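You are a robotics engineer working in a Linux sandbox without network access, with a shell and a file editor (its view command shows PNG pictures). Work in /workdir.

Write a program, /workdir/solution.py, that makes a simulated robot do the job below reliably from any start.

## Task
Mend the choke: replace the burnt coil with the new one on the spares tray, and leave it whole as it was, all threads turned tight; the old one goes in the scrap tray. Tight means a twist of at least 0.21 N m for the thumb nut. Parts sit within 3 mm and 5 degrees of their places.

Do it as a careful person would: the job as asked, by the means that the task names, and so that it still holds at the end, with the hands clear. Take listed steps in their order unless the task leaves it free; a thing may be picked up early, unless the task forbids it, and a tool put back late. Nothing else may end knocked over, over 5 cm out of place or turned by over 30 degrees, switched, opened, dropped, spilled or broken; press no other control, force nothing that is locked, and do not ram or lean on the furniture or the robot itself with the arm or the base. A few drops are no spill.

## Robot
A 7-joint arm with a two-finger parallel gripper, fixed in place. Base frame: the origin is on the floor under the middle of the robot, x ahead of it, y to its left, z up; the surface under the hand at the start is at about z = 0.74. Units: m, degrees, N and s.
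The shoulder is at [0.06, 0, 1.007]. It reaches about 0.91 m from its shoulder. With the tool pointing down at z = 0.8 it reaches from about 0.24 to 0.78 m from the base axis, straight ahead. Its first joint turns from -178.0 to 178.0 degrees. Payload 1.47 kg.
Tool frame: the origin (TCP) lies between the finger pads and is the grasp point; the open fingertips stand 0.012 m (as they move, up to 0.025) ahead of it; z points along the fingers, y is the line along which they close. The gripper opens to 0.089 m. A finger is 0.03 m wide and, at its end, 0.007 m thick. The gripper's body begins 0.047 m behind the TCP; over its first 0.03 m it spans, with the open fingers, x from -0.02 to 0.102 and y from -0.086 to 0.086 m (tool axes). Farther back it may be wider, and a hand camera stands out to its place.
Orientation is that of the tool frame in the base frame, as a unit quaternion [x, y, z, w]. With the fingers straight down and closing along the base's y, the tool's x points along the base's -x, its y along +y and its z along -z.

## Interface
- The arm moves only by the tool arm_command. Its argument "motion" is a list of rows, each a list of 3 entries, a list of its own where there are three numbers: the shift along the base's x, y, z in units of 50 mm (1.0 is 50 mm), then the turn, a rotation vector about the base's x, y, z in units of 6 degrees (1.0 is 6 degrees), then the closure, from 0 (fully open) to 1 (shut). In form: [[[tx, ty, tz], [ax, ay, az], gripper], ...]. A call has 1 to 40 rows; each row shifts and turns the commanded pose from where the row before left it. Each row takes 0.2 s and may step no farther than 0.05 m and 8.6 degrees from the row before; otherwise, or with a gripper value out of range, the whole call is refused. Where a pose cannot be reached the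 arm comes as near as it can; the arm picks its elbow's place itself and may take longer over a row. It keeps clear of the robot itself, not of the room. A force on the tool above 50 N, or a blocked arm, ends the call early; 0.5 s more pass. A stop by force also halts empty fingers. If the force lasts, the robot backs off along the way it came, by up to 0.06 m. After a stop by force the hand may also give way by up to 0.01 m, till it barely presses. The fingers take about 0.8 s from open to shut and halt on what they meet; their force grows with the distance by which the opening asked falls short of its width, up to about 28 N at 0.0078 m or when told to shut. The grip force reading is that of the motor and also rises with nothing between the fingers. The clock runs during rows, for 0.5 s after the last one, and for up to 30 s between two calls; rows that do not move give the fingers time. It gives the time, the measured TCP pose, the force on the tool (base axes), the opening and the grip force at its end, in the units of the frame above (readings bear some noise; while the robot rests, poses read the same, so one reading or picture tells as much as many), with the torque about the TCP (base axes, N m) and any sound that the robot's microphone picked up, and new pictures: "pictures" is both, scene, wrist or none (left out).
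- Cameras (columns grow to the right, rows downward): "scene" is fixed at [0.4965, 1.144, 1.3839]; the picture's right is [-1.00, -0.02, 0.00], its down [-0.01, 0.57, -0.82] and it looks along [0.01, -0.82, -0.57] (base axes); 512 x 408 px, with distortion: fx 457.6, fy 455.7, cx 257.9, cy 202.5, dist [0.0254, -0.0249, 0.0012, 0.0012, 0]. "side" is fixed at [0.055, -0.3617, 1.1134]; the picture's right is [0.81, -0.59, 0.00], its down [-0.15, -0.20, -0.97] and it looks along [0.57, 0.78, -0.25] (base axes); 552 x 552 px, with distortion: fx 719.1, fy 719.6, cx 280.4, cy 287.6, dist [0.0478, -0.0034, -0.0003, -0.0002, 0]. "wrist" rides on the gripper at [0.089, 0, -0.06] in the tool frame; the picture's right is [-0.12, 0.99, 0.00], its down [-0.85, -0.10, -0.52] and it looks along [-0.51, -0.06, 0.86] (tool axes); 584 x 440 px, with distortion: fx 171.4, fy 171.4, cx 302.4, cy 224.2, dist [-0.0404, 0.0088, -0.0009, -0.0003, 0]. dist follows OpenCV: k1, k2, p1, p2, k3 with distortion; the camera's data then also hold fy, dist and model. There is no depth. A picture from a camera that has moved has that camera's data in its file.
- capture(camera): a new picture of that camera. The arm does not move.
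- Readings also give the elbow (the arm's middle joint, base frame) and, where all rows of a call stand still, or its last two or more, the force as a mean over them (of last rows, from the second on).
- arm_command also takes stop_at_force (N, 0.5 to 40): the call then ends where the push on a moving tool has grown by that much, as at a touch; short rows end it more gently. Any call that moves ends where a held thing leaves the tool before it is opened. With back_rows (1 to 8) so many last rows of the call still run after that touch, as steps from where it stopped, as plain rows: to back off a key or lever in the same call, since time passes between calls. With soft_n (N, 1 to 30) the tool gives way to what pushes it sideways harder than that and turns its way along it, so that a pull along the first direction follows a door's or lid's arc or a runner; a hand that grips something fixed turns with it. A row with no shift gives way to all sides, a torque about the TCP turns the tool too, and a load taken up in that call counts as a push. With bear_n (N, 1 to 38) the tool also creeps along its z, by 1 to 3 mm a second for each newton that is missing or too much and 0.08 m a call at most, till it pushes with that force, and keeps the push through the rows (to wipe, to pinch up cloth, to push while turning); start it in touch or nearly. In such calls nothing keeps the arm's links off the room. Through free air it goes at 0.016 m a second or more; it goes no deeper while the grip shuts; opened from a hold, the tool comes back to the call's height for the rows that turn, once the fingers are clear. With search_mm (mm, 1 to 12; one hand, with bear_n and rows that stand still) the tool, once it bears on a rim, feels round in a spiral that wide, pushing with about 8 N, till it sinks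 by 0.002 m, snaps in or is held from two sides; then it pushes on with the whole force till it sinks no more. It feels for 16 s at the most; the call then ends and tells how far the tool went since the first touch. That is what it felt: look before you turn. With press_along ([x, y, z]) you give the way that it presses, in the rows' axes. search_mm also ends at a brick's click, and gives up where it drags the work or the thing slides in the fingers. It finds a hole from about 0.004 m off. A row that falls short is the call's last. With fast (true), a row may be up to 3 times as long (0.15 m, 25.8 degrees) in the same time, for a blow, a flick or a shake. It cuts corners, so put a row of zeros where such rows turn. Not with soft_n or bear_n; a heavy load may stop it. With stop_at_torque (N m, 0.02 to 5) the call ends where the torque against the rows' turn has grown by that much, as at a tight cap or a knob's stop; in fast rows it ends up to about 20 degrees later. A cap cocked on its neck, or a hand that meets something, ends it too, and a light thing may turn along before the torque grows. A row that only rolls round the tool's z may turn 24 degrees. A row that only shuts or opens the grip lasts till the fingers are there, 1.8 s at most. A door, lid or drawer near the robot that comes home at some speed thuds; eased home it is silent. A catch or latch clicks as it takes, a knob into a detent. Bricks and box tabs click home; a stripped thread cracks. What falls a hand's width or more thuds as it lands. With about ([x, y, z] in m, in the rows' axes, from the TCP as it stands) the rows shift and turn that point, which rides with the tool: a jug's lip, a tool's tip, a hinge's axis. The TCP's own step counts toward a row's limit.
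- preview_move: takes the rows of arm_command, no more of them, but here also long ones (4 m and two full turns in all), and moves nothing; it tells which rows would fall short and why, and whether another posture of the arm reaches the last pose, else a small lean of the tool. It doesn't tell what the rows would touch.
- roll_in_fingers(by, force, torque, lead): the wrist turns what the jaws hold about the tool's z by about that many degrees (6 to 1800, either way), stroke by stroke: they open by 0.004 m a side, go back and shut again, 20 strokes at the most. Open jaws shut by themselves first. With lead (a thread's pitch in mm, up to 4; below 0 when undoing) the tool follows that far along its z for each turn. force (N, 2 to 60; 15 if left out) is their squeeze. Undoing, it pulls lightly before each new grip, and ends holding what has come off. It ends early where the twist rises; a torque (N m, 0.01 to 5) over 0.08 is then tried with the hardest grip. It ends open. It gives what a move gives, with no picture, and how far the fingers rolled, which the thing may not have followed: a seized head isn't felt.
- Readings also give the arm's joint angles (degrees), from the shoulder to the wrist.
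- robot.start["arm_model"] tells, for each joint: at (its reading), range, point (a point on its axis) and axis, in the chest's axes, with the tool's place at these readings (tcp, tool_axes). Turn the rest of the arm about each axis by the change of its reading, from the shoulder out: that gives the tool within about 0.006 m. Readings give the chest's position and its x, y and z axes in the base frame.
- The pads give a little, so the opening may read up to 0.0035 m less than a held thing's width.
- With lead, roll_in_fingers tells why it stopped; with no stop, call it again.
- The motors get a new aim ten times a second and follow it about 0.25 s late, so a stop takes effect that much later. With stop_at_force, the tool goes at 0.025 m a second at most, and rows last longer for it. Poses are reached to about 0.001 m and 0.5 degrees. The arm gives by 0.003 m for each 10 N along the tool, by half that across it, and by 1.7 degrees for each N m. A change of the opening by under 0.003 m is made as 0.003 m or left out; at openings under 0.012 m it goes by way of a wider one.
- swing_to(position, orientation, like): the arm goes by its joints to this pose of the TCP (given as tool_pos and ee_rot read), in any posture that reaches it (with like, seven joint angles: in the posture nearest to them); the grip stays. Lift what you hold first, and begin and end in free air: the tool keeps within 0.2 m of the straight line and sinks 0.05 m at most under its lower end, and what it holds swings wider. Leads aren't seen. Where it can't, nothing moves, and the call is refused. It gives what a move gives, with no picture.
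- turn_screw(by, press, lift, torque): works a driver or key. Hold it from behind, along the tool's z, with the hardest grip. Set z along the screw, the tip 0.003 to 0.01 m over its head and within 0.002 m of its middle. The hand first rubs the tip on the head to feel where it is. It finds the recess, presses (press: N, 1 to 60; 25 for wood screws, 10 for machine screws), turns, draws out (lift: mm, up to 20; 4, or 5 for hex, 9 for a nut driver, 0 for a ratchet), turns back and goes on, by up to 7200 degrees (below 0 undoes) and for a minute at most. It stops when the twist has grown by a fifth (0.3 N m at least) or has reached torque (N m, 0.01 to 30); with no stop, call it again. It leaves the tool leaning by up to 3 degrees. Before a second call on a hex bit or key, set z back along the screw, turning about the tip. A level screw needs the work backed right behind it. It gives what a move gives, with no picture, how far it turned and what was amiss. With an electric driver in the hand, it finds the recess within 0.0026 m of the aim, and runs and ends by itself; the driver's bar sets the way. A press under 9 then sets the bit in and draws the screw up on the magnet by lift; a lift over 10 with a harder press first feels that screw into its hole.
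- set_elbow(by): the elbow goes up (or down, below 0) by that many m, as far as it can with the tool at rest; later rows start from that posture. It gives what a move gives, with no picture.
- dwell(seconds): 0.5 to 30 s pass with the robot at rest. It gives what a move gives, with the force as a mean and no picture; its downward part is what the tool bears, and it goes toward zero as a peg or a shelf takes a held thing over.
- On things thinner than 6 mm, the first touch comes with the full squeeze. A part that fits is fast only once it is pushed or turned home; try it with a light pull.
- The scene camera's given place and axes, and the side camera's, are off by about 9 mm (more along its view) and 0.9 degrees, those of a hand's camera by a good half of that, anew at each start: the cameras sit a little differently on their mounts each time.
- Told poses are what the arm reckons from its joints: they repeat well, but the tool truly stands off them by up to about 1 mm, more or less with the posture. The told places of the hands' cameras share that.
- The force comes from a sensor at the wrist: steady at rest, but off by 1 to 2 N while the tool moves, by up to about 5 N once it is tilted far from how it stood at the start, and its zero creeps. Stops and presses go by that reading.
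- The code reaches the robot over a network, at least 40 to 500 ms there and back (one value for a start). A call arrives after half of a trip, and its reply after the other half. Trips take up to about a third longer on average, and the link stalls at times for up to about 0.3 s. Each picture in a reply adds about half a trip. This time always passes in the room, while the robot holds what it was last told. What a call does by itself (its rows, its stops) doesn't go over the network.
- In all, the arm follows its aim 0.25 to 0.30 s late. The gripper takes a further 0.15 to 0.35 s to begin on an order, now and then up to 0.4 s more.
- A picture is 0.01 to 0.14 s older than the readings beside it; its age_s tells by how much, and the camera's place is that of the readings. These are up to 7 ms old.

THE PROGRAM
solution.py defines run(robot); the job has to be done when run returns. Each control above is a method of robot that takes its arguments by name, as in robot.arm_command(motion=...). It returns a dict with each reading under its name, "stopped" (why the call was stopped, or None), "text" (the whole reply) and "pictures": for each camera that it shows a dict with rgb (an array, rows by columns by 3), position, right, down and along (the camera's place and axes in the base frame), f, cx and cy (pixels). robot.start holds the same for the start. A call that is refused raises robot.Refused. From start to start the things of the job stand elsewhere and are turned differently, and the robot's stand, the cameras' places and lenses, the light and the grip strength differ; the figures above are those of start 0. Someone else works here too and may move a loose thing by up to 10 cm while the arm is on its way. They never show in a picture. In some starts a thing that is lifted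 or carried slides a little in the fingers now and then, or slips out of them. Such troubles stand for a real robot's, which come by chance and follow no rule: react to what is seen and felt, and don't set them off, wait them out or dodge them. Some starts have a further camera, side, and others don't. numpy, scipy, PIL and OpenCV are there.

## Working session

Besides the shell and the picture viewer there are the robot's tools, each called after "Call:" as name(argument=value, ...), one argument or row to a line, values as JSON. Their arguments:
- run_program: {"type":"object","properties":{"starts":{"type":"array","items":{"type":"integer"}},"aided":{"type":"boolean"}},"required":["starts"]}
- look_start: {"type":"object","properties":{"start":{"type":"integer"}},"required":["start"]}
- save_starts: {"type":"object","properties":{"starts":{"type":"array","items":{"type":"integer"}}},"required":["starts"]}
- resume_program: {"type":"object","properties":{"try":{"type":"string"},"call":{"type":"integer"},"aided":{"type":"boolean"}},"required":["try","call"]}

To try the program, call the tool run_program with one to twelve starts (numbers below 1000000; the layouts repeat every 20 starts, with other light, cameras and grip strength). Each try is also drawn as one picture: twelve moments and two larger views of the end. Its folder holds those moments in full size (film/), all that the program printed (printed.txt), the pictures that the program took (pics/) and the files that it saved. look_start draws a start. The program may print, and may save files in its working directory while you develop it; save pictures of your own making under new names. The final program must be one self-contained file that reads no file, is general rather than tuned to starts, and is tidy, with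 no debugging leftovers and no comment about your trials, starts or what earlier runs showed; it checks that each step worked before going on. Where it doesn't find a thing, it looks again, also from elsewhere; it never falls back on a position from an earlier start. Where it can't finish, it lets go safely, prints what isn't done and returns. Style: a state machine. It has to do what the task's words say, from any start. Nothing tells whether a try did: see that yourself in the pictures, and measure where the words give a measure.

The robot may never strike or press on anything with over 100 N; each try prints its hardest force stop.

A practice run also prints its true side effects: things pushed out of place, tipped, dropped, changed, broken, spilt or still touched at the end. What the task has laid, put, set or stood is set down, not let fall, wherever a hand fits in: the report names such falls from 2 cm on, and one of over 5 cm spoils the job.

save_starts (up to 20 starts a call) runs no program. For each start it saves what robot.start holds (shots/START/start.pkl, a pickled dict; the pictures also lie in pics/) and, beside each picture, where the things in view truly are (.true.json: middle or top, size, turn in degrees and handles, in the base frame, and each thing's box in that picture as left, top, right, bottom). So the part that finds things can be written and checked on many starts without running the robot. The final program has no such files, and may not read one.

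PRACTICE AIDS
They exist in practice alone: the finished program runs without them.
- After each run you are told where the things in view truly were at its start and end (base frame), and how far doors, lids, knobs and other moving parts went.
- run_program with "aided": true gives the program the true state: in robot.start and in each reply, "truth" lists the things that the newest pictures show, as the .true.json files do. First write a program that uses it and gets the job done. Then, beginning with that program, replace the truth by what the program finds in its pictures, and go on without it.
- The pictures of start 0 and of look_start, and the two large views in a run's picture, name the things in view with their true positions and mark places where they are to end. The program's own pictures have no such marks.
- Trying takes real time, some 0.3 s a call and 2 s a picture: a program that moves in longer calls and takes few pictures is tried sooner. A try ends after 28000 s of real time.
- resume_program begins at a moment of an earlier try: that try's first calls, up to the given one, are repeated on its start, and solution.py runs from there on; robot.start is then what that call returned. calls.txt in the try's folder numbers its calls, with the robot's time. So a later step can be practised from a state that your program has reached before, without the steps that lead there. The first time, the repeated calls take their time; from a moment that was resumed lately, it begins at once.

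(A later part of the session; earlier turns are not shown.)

```bash
cd /workdir && sed -n 560,1130p solution.py
```

```text
    def misses(self, body, mount=None):
        pixels = self.view.project(body.to_world(self.points), mount)
        return ((pixels - self.pixels) * self.normals).sum(axis=1)


def match_edges(view, body, reach):
    """Looks across each visible edge of the body, up to reach pixels, for a step in colour."""
    edges = np.vstack([body.shape.edges, body.shape.loose_edges])
    firm = np.arange(len(edges)) < len(body.shape.edges)
    trust = np.where(firm, 1.0, min(1.0, 0.03 * reach ** 2))
    visible = view.sees(body.to_world(edges[:, :3]), body)
    edges, trust = edges[visible], trust[visible]
    pixels = view.project(body.to_world(edges[:, :3]))
    if not len(edges):
        return Matches(view, edges[:, :3], pixels, pixels, trust, trust)
    tangents = view.project(body.to_world(edges[:, :3] + 0.1 * edges[:, 3:])) - pixels
    tangents /= length(tangents)[:, None] + 1e-12
    normals = tangents[:, ::-1] * (1, -1)
    offsets = np.arange(-reach - 1, reach + 1.01, 0.5)
    across = pixels[:, None] + offsets[:, None] * normals[:, None]
    strips = [sample(view.rgb, across + k * tangents[:, None]) for k in (-1, 0, 1)]
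    profile = np.sqrt(np.mean(strips, axis=0) + 0.05)
    slope = length(profile[:, 2:] - profile[:, :-2])
    before, here, after = slope[:, :-2], slope[:, 1:-1], slope[:, 2:]
    offsets = offsets[2:-2]
    appeal = np.sqrt(here) * (here >= before) * (here > after) * np.exp(-(offsets / reach) ** 2)
    best = np.arange(len(edges)), appeal.argmax(axis=1)
    bend = np.minimum(before[best] - 2 * here[best] + after[best], -1e-6)
    offset = offsets[best[1]] + np.clip(0.25 * (before[best] - after[best]) / bend, -0.5, 0.5)
    contrasts = here[best] * (appeal[best] > 0)
    return Matches(view, edges[:, :3], pixels + offset[:, None] * normals, normals,
                   contrasts, trust * ramp(contrasts, 0.006, 0.028))


def least_squares(misses, weights, start, freedom, tolerance):
    """Robust Gauss-Newton; freedom is how far each value may be expected to lie from zero."""
    values, freedom = np.array(start, float), np.array(freedom, float)
    free = np.flatnonzero(freedom)
    for _ in range(4):
        now = misses(values)
        slopes = np.column_stack([(misses(values + 0.01 * np.eye(len(values))[i]) - now) / 0.01
                                  for i in free])
        weighted = slopes.T * (weights / (1 + (now / tolerance) ** 2) ** 2)
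        prior = 1 / freedom[free] ** 2
        values[free] -= np.linalg.solve(weighted @ slopes + np.diag(prior),
                                        weighted @ now + prior * values[free])
    return values


def fit(views, body, freedom, reaches=(5, 4, 3, 2, 2)):
    """Moves the body until its edges lie on those in the pictures."""
    change = np.zeros(7)
    for reach in reaches:
        matches = [match_edges(view, body.changed(change), reach) for view in views]
        change = least_squares(
            lambda by: np.concatenate([m.misses(body.changed(by)) for m in matches]),
            np.concatenate([m.weights for m in matches]), change, freedom, 0.6 * reach)
    return body.changed(change)


def edge_support(view, body):
    """The share of the body's visible edges that the picture bears out; most have to be visible."""
    matches = match_edges(view, body, 2)
    facing = ~body.hides(body.to_world(body.shape.edges[:, :3]), view.eye)
    borne_out = (np.abs(matches.misses(body)) < 1.2) * ramp(matches.contrasts, 0.007, 0.02)
    return borne_out.sum() / max(len(borne_out), 0.7 * facing.sum())


def locate(view, bodies, radius, freedom, yaw_range=180.0, least_support=0.65):
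    """The one of the bodies that the picture shows best within radius of its place, or None."""
    found = []
    for body in bodies:
        matches = search(view, body, radius, 0.003, yaw_range)
        for guess in [body] + [refine([view], match, freedom) for match in matches]:
            trial = fit([view], guess, freedom)
            colours, edges = colour_match(view, trial)[0], edge_support(view, trial)
            foot = at_height(trial.position, body.position[2])
            plausible = (100 * abs(trial.scale / body.scale - 1) < 4 + freedom[6]
                         and length(trial.position - foot) < 0.025 and trial.axes[2, 2] > 0.85
                         and (guess is body or view.is_free(foot)))
            if plausible and colours > 0.55 and edges > least_support:
                found.append(replace(trial, score=colours * edges))
    return best_of(found)


def calibrate(sightings, yoke_top=None):
    """The choke and the camera's mount from (view, body) pairs taken from all sides.

    yoke_top is the height at which the yoke was felt, if it has been.
    """
    first = sightings[0][1]
    matches = [match_edges(view, body, 2) for view, body in sightings]

    def choke_of(values):
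        body = first.changed(values[:7])
        rise = 0.0 if yoke_top is None else yoke_top - body.to_world((0, 0, NUT_SEAT))[2]
        return replace(body, position=body.position + rise * UP)

    freedom = (30, 30, 30, 0, 0, 10, 10) + (4, 4, 4, 0.3, 0.3, 0.3)
    values = np.zeros(13)
    for tolerance in (40, 10, 3, 1, 1, 1):
        values = least_squares(
            lambda v: np.concatenate([m.misses(choke_of(v), v[7:]) for m in matches]),
            np.concatenate([m.weights for m in matches]), values, freedom, tolerance)
        for view, _ in sightings:
            view.mount = values[7:]
        if tolerance <= 3:
            matches = [match_edges(view, choke_of(values), 2) for view, _ in sightings]
    return choke_of(values), values[7:]


def bench_top(views, things):
    """The stretch of the bench from its front edge to the things on it, as a tall box."""
    feet = np.vstack([thing.outline for thing in things])
    middle, radius, step = np.mean([thing.position for thing in things], axis=0), 0.7, 0.005
    grid = square_grid(middle, radius, step)
    plans = []
    for view in views:
        plan = np.log(sample(view.rgb, view.project(grid)) + 0.08)
        plan[~view.sees(grid.reshape(-1, 3)).reshape(grid.shape[:2])] = np.nan
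        plans.append(plan)
    edges = []
    for angle in np.arange(0.0, 360.0, 0.5):
        axes = turn_z(angle)
        low, high = ((feet - middle) @ axes).min(axis=0), ((feet - middle) @ axes).max(axis=0)
        depths = np.arange(high[0] - 0.02, -middle @ axes[:, 0] - 0.1, step)
        if len(depths) < 10:
            continue
        lines = np.stack(np.meshgrid(depths, np.linspace(low[1], high[1], 40)), axis=-1)
        cells = (lines @ axes[:2, :2].T + radius) / step
        tones = np.vstack([sample(plan, cells[..., ::-1]) for plan in plans])
        jumps = ramp(length(tones[:, 2:] - tones[:, :-2]), 0.1, 0.3)
        scores = np.nansum(jumps, axis=0) / (np.isfinite(jumps).sum(axis=0) + 20)
        edges.append((scores.max(), angle, low, (depths[scores.argmax() + 1], high[1], 0.0)))
    score, angle, low, high = max(edges, key=lambda edge: edge[0], default=(0, 0, 0, 0))
    if score < 0.45:
        return None
    half = (high - low) / 2 / MM
    return Body(Shape([box(half[0], half[1], -500, 500)]),
                middle + turn_z(angle) @ (low + high) / 2, turn_z(angle))


# ---------------------------------------------------------------- arm

SHOULDER = np.array([0.06, 0.0, 1.007])
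MIN_STRETCH, MAX_STRETCH = 0.25, 0.635
MAX_ROLL, MAX_TILT, STEEP_TILT = 150.0, 62.0, 37.0
SWING_HEIGHT = ROUGH_BENCH_HEIGHT + 0.22
WIDEST = 0.0888
GAPE = 0.022  # how much wider than a part the fingers open to take it
SIDEWAYS_STIFFNESS = 2500.0
STILL = [0.0, 0.0, 0.0]
DOWNWARD = np.diag([1.0, -1.0, -1.0])

# Balls that enclose the hand (x, y, z, radius in mm), and a finger from the inside of its tip.
HAND_BALLS = [(0, -28, -70, 28), (0, 28, -70, 28), (0, -15, -115, 45), (0, 15, -115, 45),
              (0, 0, -180, 50), (0, 0, -250, 55), (60, 0, -90, 20), (95, 0, -75, 25),
              (-45, 0, -100, 20)]
FINGER_BALLS = [(-9, 4, -6, 7), (9, 4, -6, 7), (0, 6, -27, 15), (0, 20, -60, 24)]


class Trouble(Exception):
    """A step did not work."""


@dataclass(frozen=True, eq=False)
class Pose:
    """A place of the TCP.

    heading is the bearing of the hand's camera side; tilt swings the fingers
    that way, and lean swings them to the left of it.
    """
    position: np.ndarray
    heading: float
    tilt: float = 0.0
    lean: float = 0.0

    @property
    def axes(self):
        return turn_z(self.heading) @ turn((self.lean, 0, 0)) @ turn((0, -self.tilt, 0)) @ DOWNWARD

    @property
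    def roll(self):
        """About the angle of the arm's last joint."""
        return wrap(bearing(self.position - SHOULDER) - self.heading)

    @property
    def wrist(self):
        """Where the forearm ends."""
        along = self.axes[:, 2]
        flange = self.position - 0.247 * along
        across = np.cross(along, np.cross(SHOULDER - flange, along))
        return flange + 0.076 * across / length(across)

    @property
    def stretch(self):
        return length(self.wrist - SHOULDER)

    @property
    def reachable(self):
        return MIN_STRETCH < self.stretch < MAX_STRETCH and abs(self.roll) <= MAX_ROLL

    def moved(self, up=0.0, ahead=0.0, left=0.0):
        return replace(self, position=self.position + turn_z(self.heading) @ (ahead, left, up))

    def raised_to(self, height):
        return self.moved(up=max(0.0, height - self.position[2]))

    def within_reach(self):
        """This pose, shifted towards or away from the robot as far as need be."""
        excess = self.stretch - np.clip(self.stretch, MIN_STRETCH, MAX_STRETCH)
        outward = turn_z(bearing(self.position - SHOULDER))[:, 0]
        return replace(self, position=self.position - excess * outward)

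    def clearance(self, opening, obstacles):
        """The least room between the obstacles and the hand or the forearm."""
        half, tip = opening / 2 / MM, tip_ahead(opening) / MM
        fingers = [(x, side * (half + y), tip + z, radius)
                   for x, y, z, radius in FINGER_BALLS for side in (-1, 1)]
        balls = np.array(HAND_BALLS + fingers) * MM
        forearm = np.linspace(self.wrist, (self.wrist + SHOULDER) / 2, 6)
        middles = np.vstack([self.position + balls[:, :3] @ self.axes.T, forearm])
        radii = np.append(balls[:, 3], [0.05] * len(forearm))
        return min((body.distance(middles) - radii).min() for body in obstacles)


def pose_with_roll(position, roll, tilt=0.0, lean=0.0):
    return Pose(position, bearing(position - SHOULDER) - roll, tilt, lean)


def upright_pose(position, heading, period=180.0):
    """Of the poses whose headings are whole periods from this one, that with the least roll."""
    return pose_with_roll(position, wrap(Pose(position, heading).roll, period))


class Arm:
    """Moves the robot and keeps its newest readings."""

    def __init__(self, robot):
        self.robot = robot
        self.closure, self.gripped_width = 0.0, 0.0
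        self.mount = np.zeros(6)
        self.white = white_of(robot.start["pictures"]["wrist"])
        self.idle_force, self.idle_twist = np.zeros(3), 0.0
        self.read(robot.start)

    def read(self, reply):
        """Takes in a move's readings; gives the reason if it was stopped."""
        self.position = np.array(reply["tool_pos"])
        self.axes = Rotation.from_quat(reply["ee_rot"]).as_matrix()
        self.joints = reply["joint angles"]
        self.force = np.array(reply.get("mean force", reply["wrist_force"]))
        self.twist = reply["moment"][2]
        self.opening = reply["grip_width"]
        stop = reply.get("stopped")
        if "left the tool" in str(stop) or self.opening < self.gripped_width - 0.007:
            self.gripped_width = 0.0
            raise Trouble("a part slipped out of the fingers")
        return stop

    @property
    def pose(self):
        turned = Rotation.from_matrix(self.axes @ DOWNWARD)
        heading, lean, dip = turned.as_euler("ZXY", degrees=True)
        return Pose(self.position, heading, -dip, lean)

    @property
    def roll(self):
        return self.joints[6] + wrap(self.pose.roll - self.joints[6])

    def look(self):
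        picture = self.robot.capture(camera="wrist")["pictures"]["wrist"]
        hand = hand_body(self.position, self.axes, self.opening)
        return View(picture, self.white, self.mount, [hand])

    def rows(self, shift=STILL, rotvec=STILL, step=0.04, turn_step=8.0):
        count = int(max(1, np.ceil(length(shift) / step), np.ceil(length(rotvec) / turn_step)))
        return [[(np.array(shift) / count / 0.05).tolist(),
                 (np.array(rotvec) / count / 6).tolist(), self.closure]] * count

    def send(self, rows, **guards):
        """Runs the rows; gives the reason if they were stopped."""
        for first in range(0, len(rows), 40):
            if stop := self.read(self.robot.arm_command(motion=rows[first:first + 40], **guards)):
                return stop
        return None

    def rest(self):
        """Stands still until the force and the twist read steadily."""
        self.send(self.rows() * 3)

    def tare(self):
        self.rest()
        self.idle_force, self.idle_twist = self.force, self.twist

    def open(self, width=WIDEST):
        self.closure, self.gripped_width = float(np.clip(1 - width / WIDEST, 0, 1)), 0.0
        self.send(self.rows())

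    def shut(self):
        self.open(0.0)
        self.gripped_width = self.opening

    def move(self, goal, step=0.02, **guards):
        """Straight to a pose close by."""
        rotvec = rotvec_of(goal.axes @ self.axes.T)
        return self.send(self.rows(goal.position - self.position, rotvec, step, 4.0), **guards)

    def approach(self, goal, tolerance=1.5 * MM):
        """Slowly to a pose among the things; after a touch near it the hand stays just clear."""
        for _ in range(3):
            stopped = self.move(goal, 5 * MM, stop_at_force=6)
            short = length(goal.position - self.position)
            if short > 0.01:
                raise Trouble("the hand did not get to its place")
            if stopped:
                goal = goal.raised_to(self.position[2] + 0.002)
            elif short < tolerance:
                break

    def ease(self, height, force=4.0, step=2 * MM):
        """Up or down until something holds, giving way sideways; tells if it got to the height."""
        for _ in range(8):
            before = self.position[2]
            if not self.send(self.rows((height - before) * UP, step=step), stop_at_force=force):
                return True
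            self.rest()
            if abs(self.position[2] - before) < MM:
                break
            self.send(self.rows(at_height(self.force - self.idle_force, 0) / SIDEWAYS_STIFFNESS))
        return False

    def spin(self, angle, rise=0.0, step=23.0, **guards):
        """Rolls the upright hand; a positive angle undoes a thread."""
        return self.send(self.rows(rise * UP, angle * UP, turn_step=step), **guards)

    def route(self, goal):
        """Poses along the straight way to the goal; they never wind up the wrist."""
        start = self.pose
        angles = np.array([(self.roll, start.tilt, start.lean), (goal.roll, goal.tilt, goal.lean)])
        count = 2 + int(max(length((goal.position - start.position)[:2]) / 0.03,
                            *np.ptp(angles, axis=0) / (6, 4, 4)))
        positions = np.linspace(start.position, goal.position, count)
        return [pose_with_roll(position, *turns).within_reach()
                for position, turns in zip(positions, np.linspace(*angles, count))]

    def follow(self, poses):
        """Through free air from pose to pose."""
        rows, before = [], self
        for pose in map(Pose.within_reach, poses):
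            rows += self.rows(pose.position - before.position, rotvec_of(pose.axes @ before.axes.T))
            before = pose
        if stop := self.send(rows):
            raise Trouble(f"the arm was stopped on its way ({stop})")

    def swing_over(self, goal):
        """By the joints to high over a pose, elbow up and forearm untwisted; tells if it could."""
        self.follow([self.pose.raised_to(SWING_HEIGHT)])
        goal = goal.raised_to(SWING_HEIGHT).within_reach()
        like = [bearing(goal.position - SHOULDER), 20, 0, 100, 0, 55 - goal.tilt, goal.roll]
        try:
            return not self.read(self.robot.swing_to(
                position=goal.position.tolist(), like=[float(angle) for angle in like],
                orientation=Rotation.from_matrix(goal.axes).as_quat().tolist()))
        except self.robot.Refused:
            return False

    def travel(self, goal, lowest):
        """To any pose; lowest gives the least height at which the hand may pass a pose.

        With a steeply tilted hand the arm swings, as a straight move can turn the forearm over.
        It also swings when the way has wound its first joint up.
        """
        route = self.route(goal)
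        heights = ndimage.maximum_filter1d([lowest(pose) for pose in route], 3)
        route = [pose.raised_to(height) for pose, height in zip(route, heights)]
        awkward = max(self.pose.tilt, goal.tilt) > STEEP_TILT or abs(self.joints[4]) > 100
        self.follow(route[-1:] if awkward and self.swing_over(goal) else route)
        if abs(self.joints[0]) > 145 and self.swing_over(goal):
            self.follow(route[-1:])


# ---------------------------------------------------------------- what is known of the bench

LOOKING_HEIGHT = 0.165
CLOSE_HEIGHTS = (0.05, 0.09, 0.13)  # how far over a grip the last look is taken


@dataclass(eq=False)
class Part:
    """A part of the choke, with its measures in the choke's mm."""
    name: str
    postures: tuple        # the ways in which it can lie, upright first
    leg: float
    seat: float            # height of its foot in the finished choke
    mouth: float           # height of its foot where it is threaded on
    mounted: bool = True
    excess: float = 0.0    # how far above its seat it was last felt, in metres
    body: Body = None      # where it lies while it is not mounted
    failed_headings: list = field(default_factory=list)


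def grip_pose(body, heading, tilt=0.0, along=0.0):
    """The pose in which the fingertips close squarely on the body, along mm from its middle."""
    unit, pinch, angle = body.scale * MM, 0.01, np.radians(tilt)
    height = body.shape.grip + (0.015 * abs(np.sin(angle)) + pinch * np.cos(angle)) / unit
    lean = -np.degrees(np.arcsin(body.axes[:, 2] @ turn_z(heading)[:, 1]))
    pose = Pose(body.to_world((along, 0, height)), heading, tilt, lean * is_propped(body))
    behind = tip_ahead(body.shape.width * unit) - pinch
    return replace(pose, position=pose.position - behind * pose.axes[:, 2])


def is_propped(body):
    return body.axes[2, 2] < np.cos(np.radians(10))


def width_of(body):
    return body.shape.width * body.scale * MM


class Bench:
    """The things on the bench as they were last seen, and the poses that follow from them."""

    def __init__(self):
        self.nuts = [Part("thumb nut", NUT, leg, NUT_SEAT, STUD_TOP) for leg in LEGS]
        self.yoke = Part("yoke", YOKE, 0.0, YOKE_SEAT, STUD_TOP)
        self.burnt = Part("burnt coil", BURNT_COIL, BURNT_LEG, COIL_SEAT, YOKE_SEAT)
        self.spare = Part("new coil", GOOD_COIL, BURNT_LEG, COIL_SEAT, YOKE_SEAT, mounted=False)
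        self.parts = [*self.nuts, self.yoke, self.burnt, self.spare,
                      Part("good coil", GOOD_COIL, GOOD_LEG, COIL_SEAT, YOKE_SEAT)]
        self.core = Body(CORE, at_height(SHOULDER, ROUGH_BENCH_HEIGHT))
        self.scrap_tray = self.spares_tray = self.leaflet = self.top = None

    @property
    def height(self):
        return self.core.position[2]

    @property
    def choke(self):
        mounted = [(p.postures[0], p.leg, p.seat) for p in self.parts if p.mounted]
        return replace(self.core, shape=choke_shape(mounted))

    def on_leg(self, part, height):
        """The part on its leg, with its foot at that height of the choke."""
        return replace(self.core, shape=part.postures[0],
                       position=self.core.to_world((part.leg, 0, height)))

    def grip_on_leg(self, part, height):
        body = self.on_leg(part, height)
        return grip_pose(body, upright_pose(body.position, body.yaw).heading)

    def obstacles(self, but, least_width=0.0):
        loose = [p.body for p in self.parts
                 if not p.mounted and p is not but and p.postures[0].width >= least_width]
        return [self.choke, self.scrap_tray, self.spares_tray, self.leaflet, *loose]

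    def blockers(self, part):
        """The obstacles that can hide the part, and slabs that blot out what is off the bench."""
        half_x, half_y = self.top.shape.solids[0, 3:5]
        slabs = Shape([box(400, 1000, 0, 15, x=side * (half_x + 400)) for side in (-1, 1)]
                      + [box(1000, 400, 0, 15, y=side * (half_y + 480)) for side in (-1, 1)])
        return self.obstacles(part, part.postures[0].width) + [replace(self.top, shape=slabs)]

    def confined(self, pose):
        """The pose, shifted so that it is neither beside nor behind the known stretch of bench."""
        if not self.top:
            return pose
        half = self.top.shape.solids[0, 3:6]
        inside = np.clip(self.top.to_local(pose.position), -half, half * (np.inf, 1, 1))
        return replace(pose, position=self.top.to_world(inside))

    def passing_height(self, pose):
        """The height at which the empty hand passes the pose, over the choke and the leaflet."""
        pose = replace(pose, position=at_height(pose.position, self.height + LOOKING_HEIGHT))
        while self.leaflet and pose.clearance(WIDEST, [self.leaflet]) < 0.01:
            pose = pose.moved(up=0.02)
        return pose.position[2]

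    def in_tray(self, body, tray):
        return np.abs(tray.to_local(body.outline)[:, :2]).max() < tray.shape.solids[0, 3]

    def level_under(self, part, body):
        """The height of the level floor under the body; None if it may rest on another thing."""
        if is_propped(body):
            return None
        if self.in_tray(body, self.scrap_tray) or self.in_tray(body, self.spares_tray):
            return self.height + TRAY_FLOOR * MM
        feet = np.linspace(body.position, body.outline, 4) * (1, 1, 0) + self.height * UP
        free = all(other.distance(feet).min() > MM for other in self.obstacles(part))
        return self.height if free else None

    def is_parked(self, part):
        """Whether the part has been seen to stand upright and free on the bench."""
        return (not part.mounted and part.body.score > 0 and part.body.shape is part.postures[0]
                and self.level_under(part, part.body) == self.height)

    def ways_to_lie(self, part, *places):
        return [Body(posture, place, scale=self.core.scale)
                for posture in part.postures for place in places]

    def grip_on(self, part):
        """The handiest grip on the loose part that is in reach, has room and has not failed yet.

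        It is given as grip_pose's heading, tilt and along.
        """
        body, grips = part.body, {}
        best_tilt = min(0.0, MAX_TILT - body.shape.righting[0])
        sides = range(0, 360, part.postures[0].symmetry or body.shape.symmetry // 2 or 45)
        for side, skew, tilt, along in product(sides, range(-24, 25, 8), range(-15, 61, 5),
                                               (0, -24, 24) if part is self.yoke else (0,)):
            pose = grip_pose(body, body.yaw + side + skew, tilt, along)
            misfit = abs(wrap(side + skew, body.shape.symmetry or 1))
            failures = sum(abs(wrap(pose.heading - old, 180)) < 20 for old in part.failed_headings)
            cost = abs(tilt - best_tilt) + 2 * misfit + abs(along) / 2 + abs(pose.roll) / 40
            if pose.moved(up=CLOSE_HEIGHTS[0]).reachable:
                grips[pose] = cost + 60 * failures, along
        pose = self.roomiest(part, [(cost, pose) for pose, (cost, _) in grips.items()], 0.003)
        return pose.heading, pose.tilt, grips[pose][1]

    def close_lookout(self, part, heading, tilt, along):
        """A pose just over the grip, if possible one in which the fingers don't hide the part."""
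        poses = [(up + ahead - slant, grip_pose(part.body, heading, slant, along).moved(up, ahead))
                 for slant, up, ahead in product((max(tilt, 0), tilt), CLOSE_HEIGHTS, (-0.025, 0))]
        return self.roomiest(part, poses, 0.003)

    def free_spots(self, part):
        """(cost, place) pairs for parking the part; it is best not carried across the choke."""
        spots = square_grid(self.core.position, 0.36, 0.02).reshape(-1, 3)
        room = np.min([-0.7 * self.top.distance(spots)]
                      + [body.distance(spots) for body in self.obstacles(part)], axis=0)
        ways = np.linspace(at_height(part.body.position, self.height), spots, 30)
        across = (self.core.distance(ways) < 0.015).mean(axis=0)
        costs = length(spots - ways[0]) * (1 + 3 * across) - 4 * np.minimum(room, 0.1)
        usable = (room > 0.04) & (np.abs(length((spots - SHOULDER)[:, :2]) - 0.51) < 0.15)
        return zip(costs[usable], spots[usable])

    def roomiest(self, part, poses, enough):
        """The cheapest of the (cost, pose) pairs with enough room on the way down, or else most."""
        obstacles, opening, cramped = self.obstacles(part), width_of(part.body) + GAPE, []
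        poses = [(cost, pose) for cost, pose in poses if pose.reachable]
        for _, pose in sorted(poses, key=lambda item: item[0]):
            room = min(pose.moved(up).clearance(opening, obstacles) for up in (0.0, 0.04, 0.08))
            if room > enough:
                return pose
            cramped.append((room, pose))
        room, pose = max(cramped, key=lambda item: item[0], default=(-1.0, None))
        if room < -0.012:
            raise Trouble(f"there is no room for the hand at the {part.name}")
        return pose


# ---------------------------------------------------------------- skills

# How far a sighting may differ from what is known: x, y, z (mm), turns (degrees), size (per cent).
UNMEASURED = (6, 6, 0, 0, 0, 8, 10)
MEASURED = (4, 4, 0, 0, 0, 6, 0)
LEVEL = (4, 4, 0, 0, 0, 8, 2)
TUMBLED = (4, 4, 5, 5, 5, 8, 0)

SURE = 0.66  # the score from which the sighting of a loose part needs no second opinion

# Where to look from, in turn, for a thing: the hand's extra height, its roll and its advance.
LOOKOUTS = ((0.0, 0, 0.0), (0.09, 0, 0.0), (0.0, 50, 0.0), (0.11, -100, 0.0), (0.11, 100, 0.0),
            (0.11, 0, 0.12), (0.11, -90, 0.15), (0.11, 0, -0.12), (0.11, 90, 0.15))

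# Where to feel, in turn, for a leg or a stud: mm ahead and to the left of where it was seen.
FEELERS = sorted(product(np.arange(-4.5, 5, 1.5), (0, -1.3, 1.3)),
                 key=lambda by: np.hypot(by[0], 2 * by[1]))

PITCH = 1.25 * MM
STROKE = 2 * MAX_ROLL
```

```bash
cd /workdir && sed -n 1130,1681p solution.py
```

```text
STROKE = 2 * MAX_ROLL
MAX_STROKES = 15
TIGHT, AIMED_TWIST = 0.21, 0.32
SEATED = 2.5 * MM


class Hand:
    """The things that the robot can do with a part."""

    def __init__(self, arm, bench):
        self.arm, self.bench = arm, bench
        self.held = None   # the part between the fingers
        self.hold = None   # its body in the tool frame

    def load_at(self, pose):
        """The held part's body with the tool at the pose."""
        return replace(self.hold, position=pose.position + pose.axes @ self.hold.position,
                       axes=pose.axes @ self.hold.axes)

    def lowest(self, pose):
        """The least height at which the hand passes the pose; a load is carried low."""
        bench = self.bench
        if not self.held:
            return bench.passing_height(pose)
        load, obstacles = self.load_at(pose), bench.obstacles(self.held)
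        edges, foot = load.to_world(load.shape.edges[:, :3]), load.outline[:, 2].min()
        for level in np.linspace(bench.height + 0.04, bench.choke.outline[:, 2].max() + 0.013, 10):
            rise = level - foot
            room = [body.distance(edges + rise * UP).min() for body in obstacles]
            if min(*room, pose.moved(up=rise).clearance(self.arm.opening, obstacles)) > 0.02:
                break
        return pose.position[2] + rise

    def go_over(self, pose):
        self.arm.travel(pose, self.lowest)

    # Looking

    def look_over(self, pose, rise=0.0, roll=0.0, advance=0.0):
        """A picture of what lies at the pose, from where the hand does not hide it."""
        roll = np.clip(pose.roll + roll, -135, 135)
        for tilt in (0, 15, 30, 45):
            lookout = (pose_with_roll(pose.position, roll / 4 if tilt else roll, tilt)
                       .moved(ahead=advance - 0.05 - 0.1 * np.sin(np.radians(tilt)))
                       .raised_to(self.bench.height + LOOKING_HEIGHT + rise))
            if lookout.stretch < MAX_STRETCH + 0.03:
                break
        self.go_over(self.bench.confined(lookout))
        return self.arm.look()

    def look_round(self, body, find, sure):
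        """The best sighting from the lookouts round the body, or the first one that is sure."""
        across = upright_pose(body.position, body.yaw + 90, min(body.shape.symmetry, 180) or 1)
        best = None
        for lookout in LOOKOUTS:
            best = best_of([best, find(self.look_over(across, *lookout), body)])
            if best and best.score > sure:
                break
        return best

    def track(self, name, body, *finders, sure=0.0):
        """Sights the body where it was last, and goes after it if it has been moved."""
        for find in finders:
            last = body
            for _ in range(4):
                found = self.look_round(last, find, sure)
                if not found:
                    break
                if length(found.position - last.position) < 0.02:
                    return found
                last = found
        raise Trouble(f"the {name} is not to be found")

    def sight_choke(self, freedom=MEASURED):
        """Finds the choke with the parts that should be on it."""
        def find(view, choke):
            return (locate(view, [choke], 0.02, freedom, yaw_range=10)
                    or locate(view, [choke], 0.15, freedom, least_support=0.57))

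        self.bench.core = self.track("choke", self.bench.choke, find)

    def sight_scrap_tray(self):
        self.bench.scrap_tray = self.track("scrap tray", self.bench.scrap_tray,
                                           lambda view, tray: spot([view], tray, 0.15))

    def sight(self, part):
        """Finds the loose part as it was left, or else however it lies on the bench or choke."""
        bench = self.bench

        def find_on_bench(view, body):
            view.blockers += bench.blockers(part)
            unmoved = locate(view, [body], 0.02, LEVEL, yaw_range=10)
            if unmoved and unmoved.score > SURE:
                return unmoved
            tumbled = bench.ways_to_lie(part, at_height(body.position, bench.height))
            return best_of([unmoved, locate(view, tumbled, 0.3, TUMBLED)])

        def find_on_choke(view, _):
            view.blockers += bench.blockers(part)
            ledges = [bench.core.to_world((0, 0, z)) for z in (COIL_SEAT, YOKE_SEAT, NUT_SEAT)]
            return locate(view, bench.ways_to_lie(part, *ledges), 0.07, TUMBLED)

        part.body = self.track(part.name, part.body, find_on_bench, find_on_choke, sure=SURE)

    def sight_closely(self, part):
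        """Brings the open hand close over the loose part, sees how it lies and gives the grip.

        If it is not made out from there, a sure sighting from above that repeats has to do.
        """
        arm, bench, confirmed = self.arm, self.bench, None
        for _ in range(4):
            heading, tilt, along = bench.grip_on(part)
            near = bench.close_lookout(part, heading, tilt, along)
            self.go_over(near)
            arm.open(width_of(part.body) + GAPE)
            arm.approach(near)
            view = arm.look()
            view.blockers += bench.blockers(part)
            place, level = part.body.position, bench.level_under(part, part.body)
            on_floor = bench.ways_to_lie(part, at_height(place, level)) if level else []
            body = (locate(view, on_floor, 0.015, LEVEL)
                    or locate(view, [part.body, *bench.ways_to_lie(part, place)], 0.015, TUMBLED)
                    or confirmed)
            if not body:
                self.sight(part)
                if part.body.score > SURE and length(part.body.position - place) < 0.005:
                    confirmed = part.body
                continue
            as_expected, part.body = body.shape is part.body.shape, body
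            if as_expected:
                skew = wrap(body.yaw - heading, body.shape.symmetry or 1)
                return grip_pose(body, heading + skew * (abs(skew) < 4), tilt, along)
        raise Trouble(f"the {part.name} is not to be made out")

    # Feeling

    def feel_top(self, part, above=0.005, below=0.004):
        """How far above its place the fingertips meet the mounted part's top, or None."""
        arm, seated = self.arm, self.bench.on_leg(part, part.seat)
        opening = width_of(seated) - 0.009
        touch = self.bench.grip_on_leg(part, part.seat)
        touch = touch.raised_to(seated.outline[:, 2].max() + tip_ahead(opening))
        height = touch.position[2]
        self.go_over(touch.moved(up=above + 0.03))
        arm.open(opening)
        arm.tare()
        if arm.ease(height + above, 4.0, 4 * MM) and arm.ease(height - below, 3.0, 0.8 * MM):
            return None
        return arm.position[2] - height

    def check_seat(self, part):
        """Feels whether the part is on its leg, and how far down."""
        excess = self.feel_top(part)
        part.mounted, part.excess = excess is not None, excess or 0.0

    def is_held_sideways(self):
        """Whether the held part meets resistance both ahead and behind."""
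        middle = self.arm.pose
        return all(self.arm.move(middle.moved(ahead=side * 0.004), 0.5 * MM, stop_at_force=2.5)
                   for side in (1, -1))

    # Taking and leaving

    def shut_on(self, part, body):
        self.arm.shut()
        if abs(self.arm.opening - width_of(body)) > 0.0045:
            raise Trouble(f"the fingers did not shut squarely on the {part.name}")

    def grasp(self, part):
        """Sights the part, on the choke or loose, and shuts the fingers on it."""
        arm, bench = self.arm, self.bench
        if part.mounted:
            self.sight_choke()
            height = part.seat + part.excess / MM
            part.body, grip = bench.on_leg(part, height), bench.grip_on_leg(part, height)
            arm.open(width_of(part.body) + GAPE)
            self.go_over(grip)
        else:
            self.sight(part)
            grip = self.sight_closely(part)
            part.failed_headings.append(grip.heading)
        arm.approach(grip, 0.7 * MM)
        arm.tare()
        self.shut_on(part, part.body)
        self.held, part.failed_headings = part, []
        centred = (part.body.position - arm.position) @ arm.axes * (1, 0, 1)
        squared = Pose(arm.position, 0, arm.pose.tilt).axes.T
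        self.hold = Body(part.body.shape, centred, squared, bench.core.scale)

    def release(self):
        """Lets go of the part where it is, and draws the hand back."""
        arm, part, pose = self.arm, self.held, self.arm.pose
        load = self.load_at(pose)
        posture = load.shape if load.axes[2, 2] > 0.9 else part.postures[0]
        part.body = Body(posture, at_height(load.outline.mean(axis=0), self.bench.height),
                         turn_z(pose.heading), load.scale)
        self.held = None
        arm.open(width_of(load) + 0.009)
        arm.move(replace(pose, position=pose.position - 0.04 * pose.axes[:, 2]), 0.01)

    def draw_off(self, force, step=3 * MM):
        """Pulls the held part off the choke; tells whether it came."""
        part = self.held
        clear = self.bench.grip_on_leg(part, STUD_TOP + 8).position[2]
        part.mounted = not self.arm.ease(max(clear, self.arm.position[2]), force, step)
        return not part.mounted

    def standing_on(self, pose):
        """The pose, shifted so that the held part stands where the TCP was."""
        outline = self.load_at(pose).outline
        foot = at_height(outline.mean(axis=0), outline[:, 2].min())
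        return replace(pose, position=2 * pose.position - foot)

    def set_down(self, pose):
        """Lowers the held part until it stands, lets go of it and sees that it is there."""
        arm, part = self.arm, self.held
        self.go_over(pose)
        arm.move(pose.moved(up=0.012), 5 * MM, stop_at_force=5)
        arm.tare()
        for force in (3.0, 12.0):
            stands = not arm.ease(pose.position[2] - 0.015, force)
            if stands and arm.position[2] < pose.position[2] + 0.015:
                self.release()
                self.sight(part)
                return
        raise Trouble(f"the {part.name} did not come to stand")

    def park(self):
        """Sets the held part on a free spot; one that lies is tipped towards upright on the way."""
        tilt, (more, lean) = self.arm.pose.tilt, self.hold.shape.righting
        tilt = min(tilt + more, MAX_TILT) if tilt + more < MAX_TILT + 17 else tilt
        handiest = 0.0 if lean or abs(tilt) > 2 else np.clip(self.arm.roll, -135, 135)
        poses = [(cost + abs(roll - handiest) * (1 + more / 20) / 2000,
                  self.standing_on(pose_with_roll(place, roll, tilt, sideways)))
                 for cost, place in self.bench.free_spots(self.held)
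                 for roll in {handiest, 0, -40, 40, -80, 80} for sideways in {-lean, lean}]
        self.set_down(self.bench.roomiest(self.held, poses, 0.03))

    def thread_on(self):
        """Feels for the held part's leg or stud and lowers it over that as far as it goes."""
        arm, bench, part = self.arm, self.bench, self.held
        mouth = bench.grip_on_leg(part, part.mouth)
        mouth = self.standing_on(replace(mouth, position=bench.on_leg(part, part.mouth).position))
        bottom = mouth.position[2] - (part.mouth - part.seat + 8) * MM
        start = mouth.moved(up=0.01)
        self.go_over(start)
        for ahead, left in FEELERS:
            arm.approach(start.moved(0, ahead * MM, left * MM), 0.4 * MM)
            arm.tare()
            if arm.ease(bottom):
                break
            sunk = mouth.position[2] - arm.position[2]
            if self.is_held_sideways() if part in bench.nuts else sunk > 0.015:
                part.mounted, part.excess = True, 0.0
                return
            arm.move(arm.pose.raised_to(start.position[2]))
        raise Trouble(f"the {part.name} did not go on")

    # Turning

    def regrip(self, position, roll):
        """Takes the nut anew with the hand rolled back."""
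        arm = self.arm
        arm.open(width_of(self.hold) + 0.011)
        arm.spin(arm.roll - roll)
        arm.move(pose_with_roll(position, roll))
        arm.idle_force, arm.idle_twist = arm.force, arm.twist
        self.shut_on(self.held, self.hold)

    def unscrew(self):
        """Turns the held nut until a light pull takes it off its stud."""
        nut, lead = self.held, PITCH * STROKE / 360
        for _ in range(MAX_STROKES):
            self.regrip(self.bench.grip_on_leg(nut, nut.seat).position + nut.excess * UP, MAX_ROLL)
            self.arm.spin(STROKE, lead)
            nut.excess = min(nut.excess + lead, 0.01)
            if nut.excess > 0.0055 and self.draw_off(4.0, 1.2 * MM):
                return
        raise Trouble("the thumb nut does not come off")

    def screw_down(self):
        """Runs the held nut down its stud until it is tight."""
        nut, lead = self.held, PITCH * STROKE / 360
        for _ in range(MAX_STROKES):
            self.regrip(self.bench.grip_on_leg(nut, nut.seat).position + lead * UP, -MAX_ROLL)
            if self.arm.spin(-STROKE, -lead, 10.0, stop_at_torque=0.15) and self.tighten():
                return
        raise Trouble("the thumb nut does not get tight")

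    def tighten(self):
        """Turns on in small steps and reads the twist at rest; tells whether the nut is tight.

        Two readings have to bear it out. The fingers may slip before the aimed twist is reached.
        """
        arm, twists = self.arm, [0.0, 0.0]
        while len(twists) < 25 and twists[-2] < AIMED_TWIST:
            if arm.roll > MAX_ROLL:
                return False
            arm.send(arm.rows(rotvec=-4 * UP) + arm.rows() * 2)
            twists = sorted(twists + [arm.twist - arm.idle_twist])
        return twists[-2] > 1.15 * TIGHT


# ---------------------------------------------------------------- the job

class State(Enum):
    """The steps of the job in their order, and after DONE the two ways out of trouble."""
    FIND_CHOKE = auto()
    MEASURE_CHOKE = auto()
    MAP_BENCH = auto()
    REMOVE_NUTS = auto()
    REMOVE_YOKE = auto()
    SCRAP_BURNT_COIL = auto()
    FIT_NEW_COIL = auto()
    FIT_YOKE = auto()
    FIT_NUTS = auto()
    INSPECT = auto()
    DONE = auto()
    RECOVER = auto()
    GIVE_UP = auto()


SWEEPS = ((-35, 0, 25), (55, -65), (-95, 85), (120, -130))
MAX_SETBACKS = 8


class Job:
    """The state machine: each state has a method of its name that gives the next state."""

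    def __init__(self, robot):
        self.robot = robot
        self.arm, self.bench = Arm(robot), Bench()
        self.hand = Hand(self.arm, self.bench)
        self.overviews = []
        self.sweeps = iter(SWEEPS)
        self.direction = bearing(self.arm.position - SHOULDER)
        self.step = State.FIND_CHOKE
        self.setbacks, self.fitted = [], []

    def run(self):
        """Goes from state to state; a step that fails is begun anew, up to a limit."""
        state = self.step
        while state is not State.DONE:
            if state.value < State.DONE.value:
                self.step = state
            try:
                state = getattr(self, state.name.lower())()
            except (Trouble, self.robot.Refused) as trouble:
                print(f"{self.step.name}: {trouble}")
                self.setbacks.append(self.step)
                hopeless = self.setbacks.count(self.step) >= MAX_SETBACKS
                state = State.GIVE_UP if hopeless else State.RECOVER

    def recover(self):
        """Empties the hand, so that the step can begin anew."""
        arm, bench, hand, part = self.arm, self.bench, self.hand, self.hand.held
        if not part:
            arm.open(arm.opening + 0.01)
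        elif part.mounted or not arm.gripped_width:
            at_leg = length((arm.position - bench.on_leg(part, 0).position)[:2]) < 0.05
            hand.release()
            if at_leg:
                hand.check_seat(part)
        else:
            hand.draw_off(12.0)
            hand.park()
        hand.go_over(arm.pose)
        return self.step

    def give_up(self):
        """Puts down what is held, clears the hand and tells what is left to do."""
        with suppress(Trouble, self.robot.Refused):
            if self.hand.held:
                self.arm.ease(self.bench.height)
                self.hand.release()
        with suppress(Trouble, self.robot.Refused):
            self.arm.open()
            self.withdraw()
        left = [step.name for step in State if self.step.value <= step.value < State.DONE.value]
        print("Not done: " + ", ".join(left))
        return State.DONE

    def withdraw(self):
        self.arm.travel(pose_with_roll(self.arm.position, 0), lambda _: self.bench.height + 0.3)

    def sweep(self):
        """Adds pictures of the bench, each time from farther to the sides."""
        angles = next(self.sweeps, None)
        if angles is None:
            self.overviews, self.sweeps = [], iter(SWEEPS)
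            raise Trouble("not all things of the job are to be seen")
        for angle in angles:
            position = SHOULDER + turn_z(self.direction + angle) @ (0.48, 0, 0.07)
            self.arm.travel(pose_with_roll(position, 0, 30), lambda _: SHOULDER[2])
            self.overviews.append(self.arm.look())

    def spot_on_bench(self, body, radius, step=0.007):
        """Looks round until the body is spotted."""
        while not (found := spot(self.overviews, body, radius, step)):
            self.sweep()
        return found

    def find_choke(self):
        """Looks for the choke with the hand's camera, first where the scene camera shows it."""
        bench, scene = self.bench, self.robot.start["pictures"]["scene"]
        if guess := best_of(search(View(scene, white_of(scene)), bench.choke, 0.95, 0.006)):
            self.direction = bearing(guess.position - SHOULDER)
        bench.core = self.spot_on_bench(bench.choke, 0.95)
        return State.MEASURE_CHOKE

    def measure_choke(self):
        """Finds the choke's size, the bench's height and how the camera sits."""
        arm, bench, hand = self.arm, self.bench, self.hand
        arm.open()
        bench.core = Body(CORE, at_height(bench.core.position, ROUGH_BENCH_HEIGHT), bench.core.axes)
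        hand.sight_choke(UNMEASURED)
        choke, sightings = bench.choke, []
        for roll, up, ahead, left in ((-60, 0.24, -0.04, 0.06), (-135, 0.175, -0.035, -0.05),
                                      (-45, 0.175, -0.07, 0.0), (-45, 0.175, -0.015, -0.04),
                                      (45, 0.175, -0.035, 0.05), (135, 0.175, -0.035, 0.0)):
            hand.go_over(pose_with_roll(choke.position, roll).moved(up, ahead, left))
            view = arm.look()
            if seen := locate(view, [choke], 0.02, UNMEASURED, yaw_range=10):
                sightings.append((view, seen))
        if len(sightings) < 4:
            raise Trouble("the choke was not seen from all sides")
        bench.core, arm.mount = calibrate(sightings)
        excess = hand.feel_top(bench.yoke, 0.022, 0.022)
        if excess is None:
            raise Trouble("the yoke is not felt where it was seen")
        bench.core, arm.mount = calibrate([(view, bench.core) for view, _ in sightings],
                                          bench.core.to_world((0, 0, NUT_SEAT))[2] + excess)
        return State.MAP_BENCH

    def map_bench(self):
        """Finds the trays, the spare, the leaflet and the bench's edge."""
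        bench = self.bench
        self.hand.go_over(self.arm.pose)
        for view in self.overviews:
            view.mount = self.arm.mount
        bench.scrap_tray = self.spot_on_bench(Body(SCRAP_TRAY, bench.core.position), 0.7)
        bench.spares_tray = self.spot_on_bench(Body(SPARES_TRAY, bench.core.position), 0.6)
        bench.leaflet = self.spot_on_bench(Body(LEAFLET, bench.core.position), 0.6, 0.012)
        spare = Body(GOOD_COIL[0], bench.spares_tray.to_world((0, 0, TRAY_FLOOR)),
                     scale=bench.core.scale)
        spare = spot(self.overviews, spare, 0.08, 0.004) or spare
        bench.spare.body = replace(spare, scale=bench.core.scale)
        things = [bench.core, bench.scrap_tray, bench.spares_tray, bench.leaflet]
        while not (top := bench_top(self.overviews, things)):
            self.sweep()
        bench.top = top
        return State.REMOVE_NUTS

    def take_off(self, part):
        """Takes the part from the choke, or from where it has fallen."""
        hand = self.hand
        hand.grasp(part)
        if part.mounted and part in self.bench.nuts:
            hand.unscrew()
        elif part.mounted and not hand.draw_off(12.0):
            raise Trouble(f"the {part.name} does not come off")

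    def lay_aside(self, part):
        """Handles the part until it stands upright on a free spot."""
        for _ in range(6):
            if self.bench.is_parked(part):
                return
            self.take_off(part)
            self.hand.park()
        raise Trouble(f"the {part.name} does not stand upright")

    def remove_nuts(self):
        for nut in self.bench.nuts:
            self.lay_aside(nut)
        return State.REMOVE_YOKE

    def remove_yoke(self):
        self.lay_aside(self.bench.yoke)
        return State.SCRAP_BURNT_COIL

    def is_scrapped(self):
        """Whether the burnt coil, where it was last seen, is inside the scrap tray."""
        self.hand.sight_scrap_tray()
        return self.bench.in_tray(self.bench.burnt.body, self.bench.scrap_tray)

    def scrap_burnt_coil(self):
        """Stands the burnt coil in the middle of the scrap tray."""
        bench, hand = self.bench, self.hand
        hand.sight_scrap_tray()
        self.take_off(bench.burnt)
        middle = bench.scrap_tray.to_world((0, 0, TRAY_FLOOR))
        hand.set_down(hand.standing_on(upright_pose(middle, bench.scrap_tray.yaw, 90)))
        if not self.is_scrapped():
            raise Trouble("the burnt coil is not in the scrap tray")
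        return State.FIT_NEW_COIL

    def take_squarely(self, part):
        """Takes the part, upright and with an upright hand; it is moved first if need be."""
        bench, hand = self.bench, self.hand
        for _ in range(6):
            was_loose = not part.mounted
            hand.sight_choke()
            self.take_off(part)
            if was_loose and bench.is_parked(part) and abs(self.arm.pose.tilt) < 2:
                return
            hand.park()
        raise Trouble(f"the {part.name} is not to be taken squarely")

    def fit(self, part):
        """Puts the part on the choke, turns it tight if it is a nut, and feels that it is home."""
        if part in self.fitted:
            return
        hand, is_nut = self.hand, part in self.bench.nuts
        if part.mounted and part.excess < SEATED:
            hand.grasp(part)
        else:
            self.take_squarely(part)
            hand.thread_on()
        if is_nut:
            hand.screw_down()
        hand.release()
        hand.check_seat(part)
        if not part.mounted or part.excess > SEATED:
            raise Trouble(f"the {part.name} is not down on its seat")
        self.fitted.append(part)

    def fit_new_coil(self):
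        self.fit(self.bench.spare)
        return State.FIT_YOKE

    def fit_yoke(self):
        self.fit(self.bench.yoke)
        return State.FIT_NUTS

    def fit_nuts(self):
        for nut in self.bench.nuts:
            self.fit(nut)
        return State.INSPECT

    def inspect(self):
        """Sees that the burnt coil is still in its tray and that the choke is whole."""
        self.hand.sight(self.bench.burnt)
        if not self.is_scrapped():
            return State.SCRAP_BURNT_COIL
        self.hand.sight_choke()
        self.withdraw()
        print("The choke is mended.")
        return State.DONE


def run(robot):
    Job(robot).run()
```

```bash
cd /workdir && cat dev/base.py | head -60; cat dev/ed.py; cat dev/quiet.py; wc -l dev/log.py
```

```text
import numpy as np, pickle, time
from scipy.spatial.transform import Rotation as Rot
np.set_printoptions(precision=4,suppress=True,linewidth=200)
DOWN=np.diag([-1.,1,-1])
def rz(a): return Rot.from_euler('z',a,degrees=True).as_matrix()
def ry(a): return Rot.from_euler('y',a,degrees=True).as_matrix()
def rx(a): return Rot.from_euler('x',a,degrees=True).as_matrix()
def down(yaw,tilt=0): return rz(yaw)@ry(-tilt)@DOWN
class A:
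    def __init__(s,robot):
        s.r=robot; s.log=[]; s.take(robot.start,'start'); s.g=0. if robot.start['gripper_force']<5 else 1.
        if s.g==0: s.g=max(0,1-robot.start['grip_width']/.089)
    def take(s,o,tag,full=False):
        s.o=o; s.p=np.array(o['tool_pos']); s.R=Rot.from_quat(o['ee_rot']).as_matrix()
        if o.get('pictures'): s.log.append(dict(o,tag=tag))
        if full: print(tag,'\n',o['text'],[k for k in o])
        else: print(tag,'t',o['clock'],s.p,Rot.from_matrix(s.R@DOWN).as_euler('ZYX',degrees=True).round(2),'F',o['wrist_force'],'M',o['moment'],'w',o['grip_width'],o['gripper_force'],o['joint angles'],o['stopped'])
        return o
    def rows(s,p,R=None,g=None,step=.04,rot=8.,hold=0):
        R=s.R if R is None else R
        if g is not None: s.g=g
        d=np.array(p)-s.p; w=np.degrees(Rot.from_matrix(R@s.R.T).as_rotvec())
        n=int(max(1,np.ceil(np.linalg.norm(d)/step),np.ceil(np.linalg.norm(w)/rot)))
        return [[(d/n/.05).tolist(),(w/n/6).tolist(),s.g]]*n+[[[0,0,0],[0,0,0],s.g]]*hold
    def go(s,p,R=None,g=None,step=.04,rot=8.,hold=0,tag='go',full=False,**k):
        rows=s.rows(p,R,g,step,rot,hold)
        while len(rows)>40:
            s.r.arm_command(motion=rows[:40]); rows=rows[40:]
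        o=s.take(s.r.arm_command(motion=rows,**k),tag,full)
        print('     err mm',(s.p-p)*1000)
        return o
    def grip(s,g,n=1,tag='grip',full=False,**k):
        s.g=g
        return s.take(s.r.arm_command(motion=[[[0,0,0],[0,0,0],g]]*n,**k),tag,full)
    def save(s): pickle.dump(s.log,open('log.pkl','wb'))
def things(o,name): 
    t=o['truth']
    t=t['things'] if isinstance(t,dict) and 'things' in t else t
    return [x for x in t if x['name']==name and 'centre' in x]
Z=[0,0,0]
def show(a,*names):
    for n in names: print('   ',n,[(x['centre'],x['yaw'],x['tilt']) for x in things(a.o,n)])
def roll(a,deg,g,lead=1.25,step=23,**k):
    n=int(np.ceil(abs(deg)/step))
    return [[[0,0,lead*deg/360/n/50],[0,0,deg/n/6],g]]*n
def G(w): return float(np.clip(1-w/.0888,0,1))
def side(a): a.log.append(dict(a.r.capture(camera='side'),tag='side'))
def sub(path, *pairs):
    path='/workdir/'+path; s=open(path).read()
    for a,b in zip(pairs[::2],pairs[1::2]):
        assert s.count(a)==1,(path,s.count(a),a[:70])
        s=s.replace(a,b)
    open(path,'w').write(s)
def between(path,a,b,new):
    path='/workdir/'+path; s=open(path).read()
    assert s.count(a)==1,(s.count(a),a); i=s.index(a); j=s.index(b,i+1) if b else len(s)
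    open(path,'w').write(s[:i]+new+s[j:])
_QUIET = True
61 dev/log.py
```

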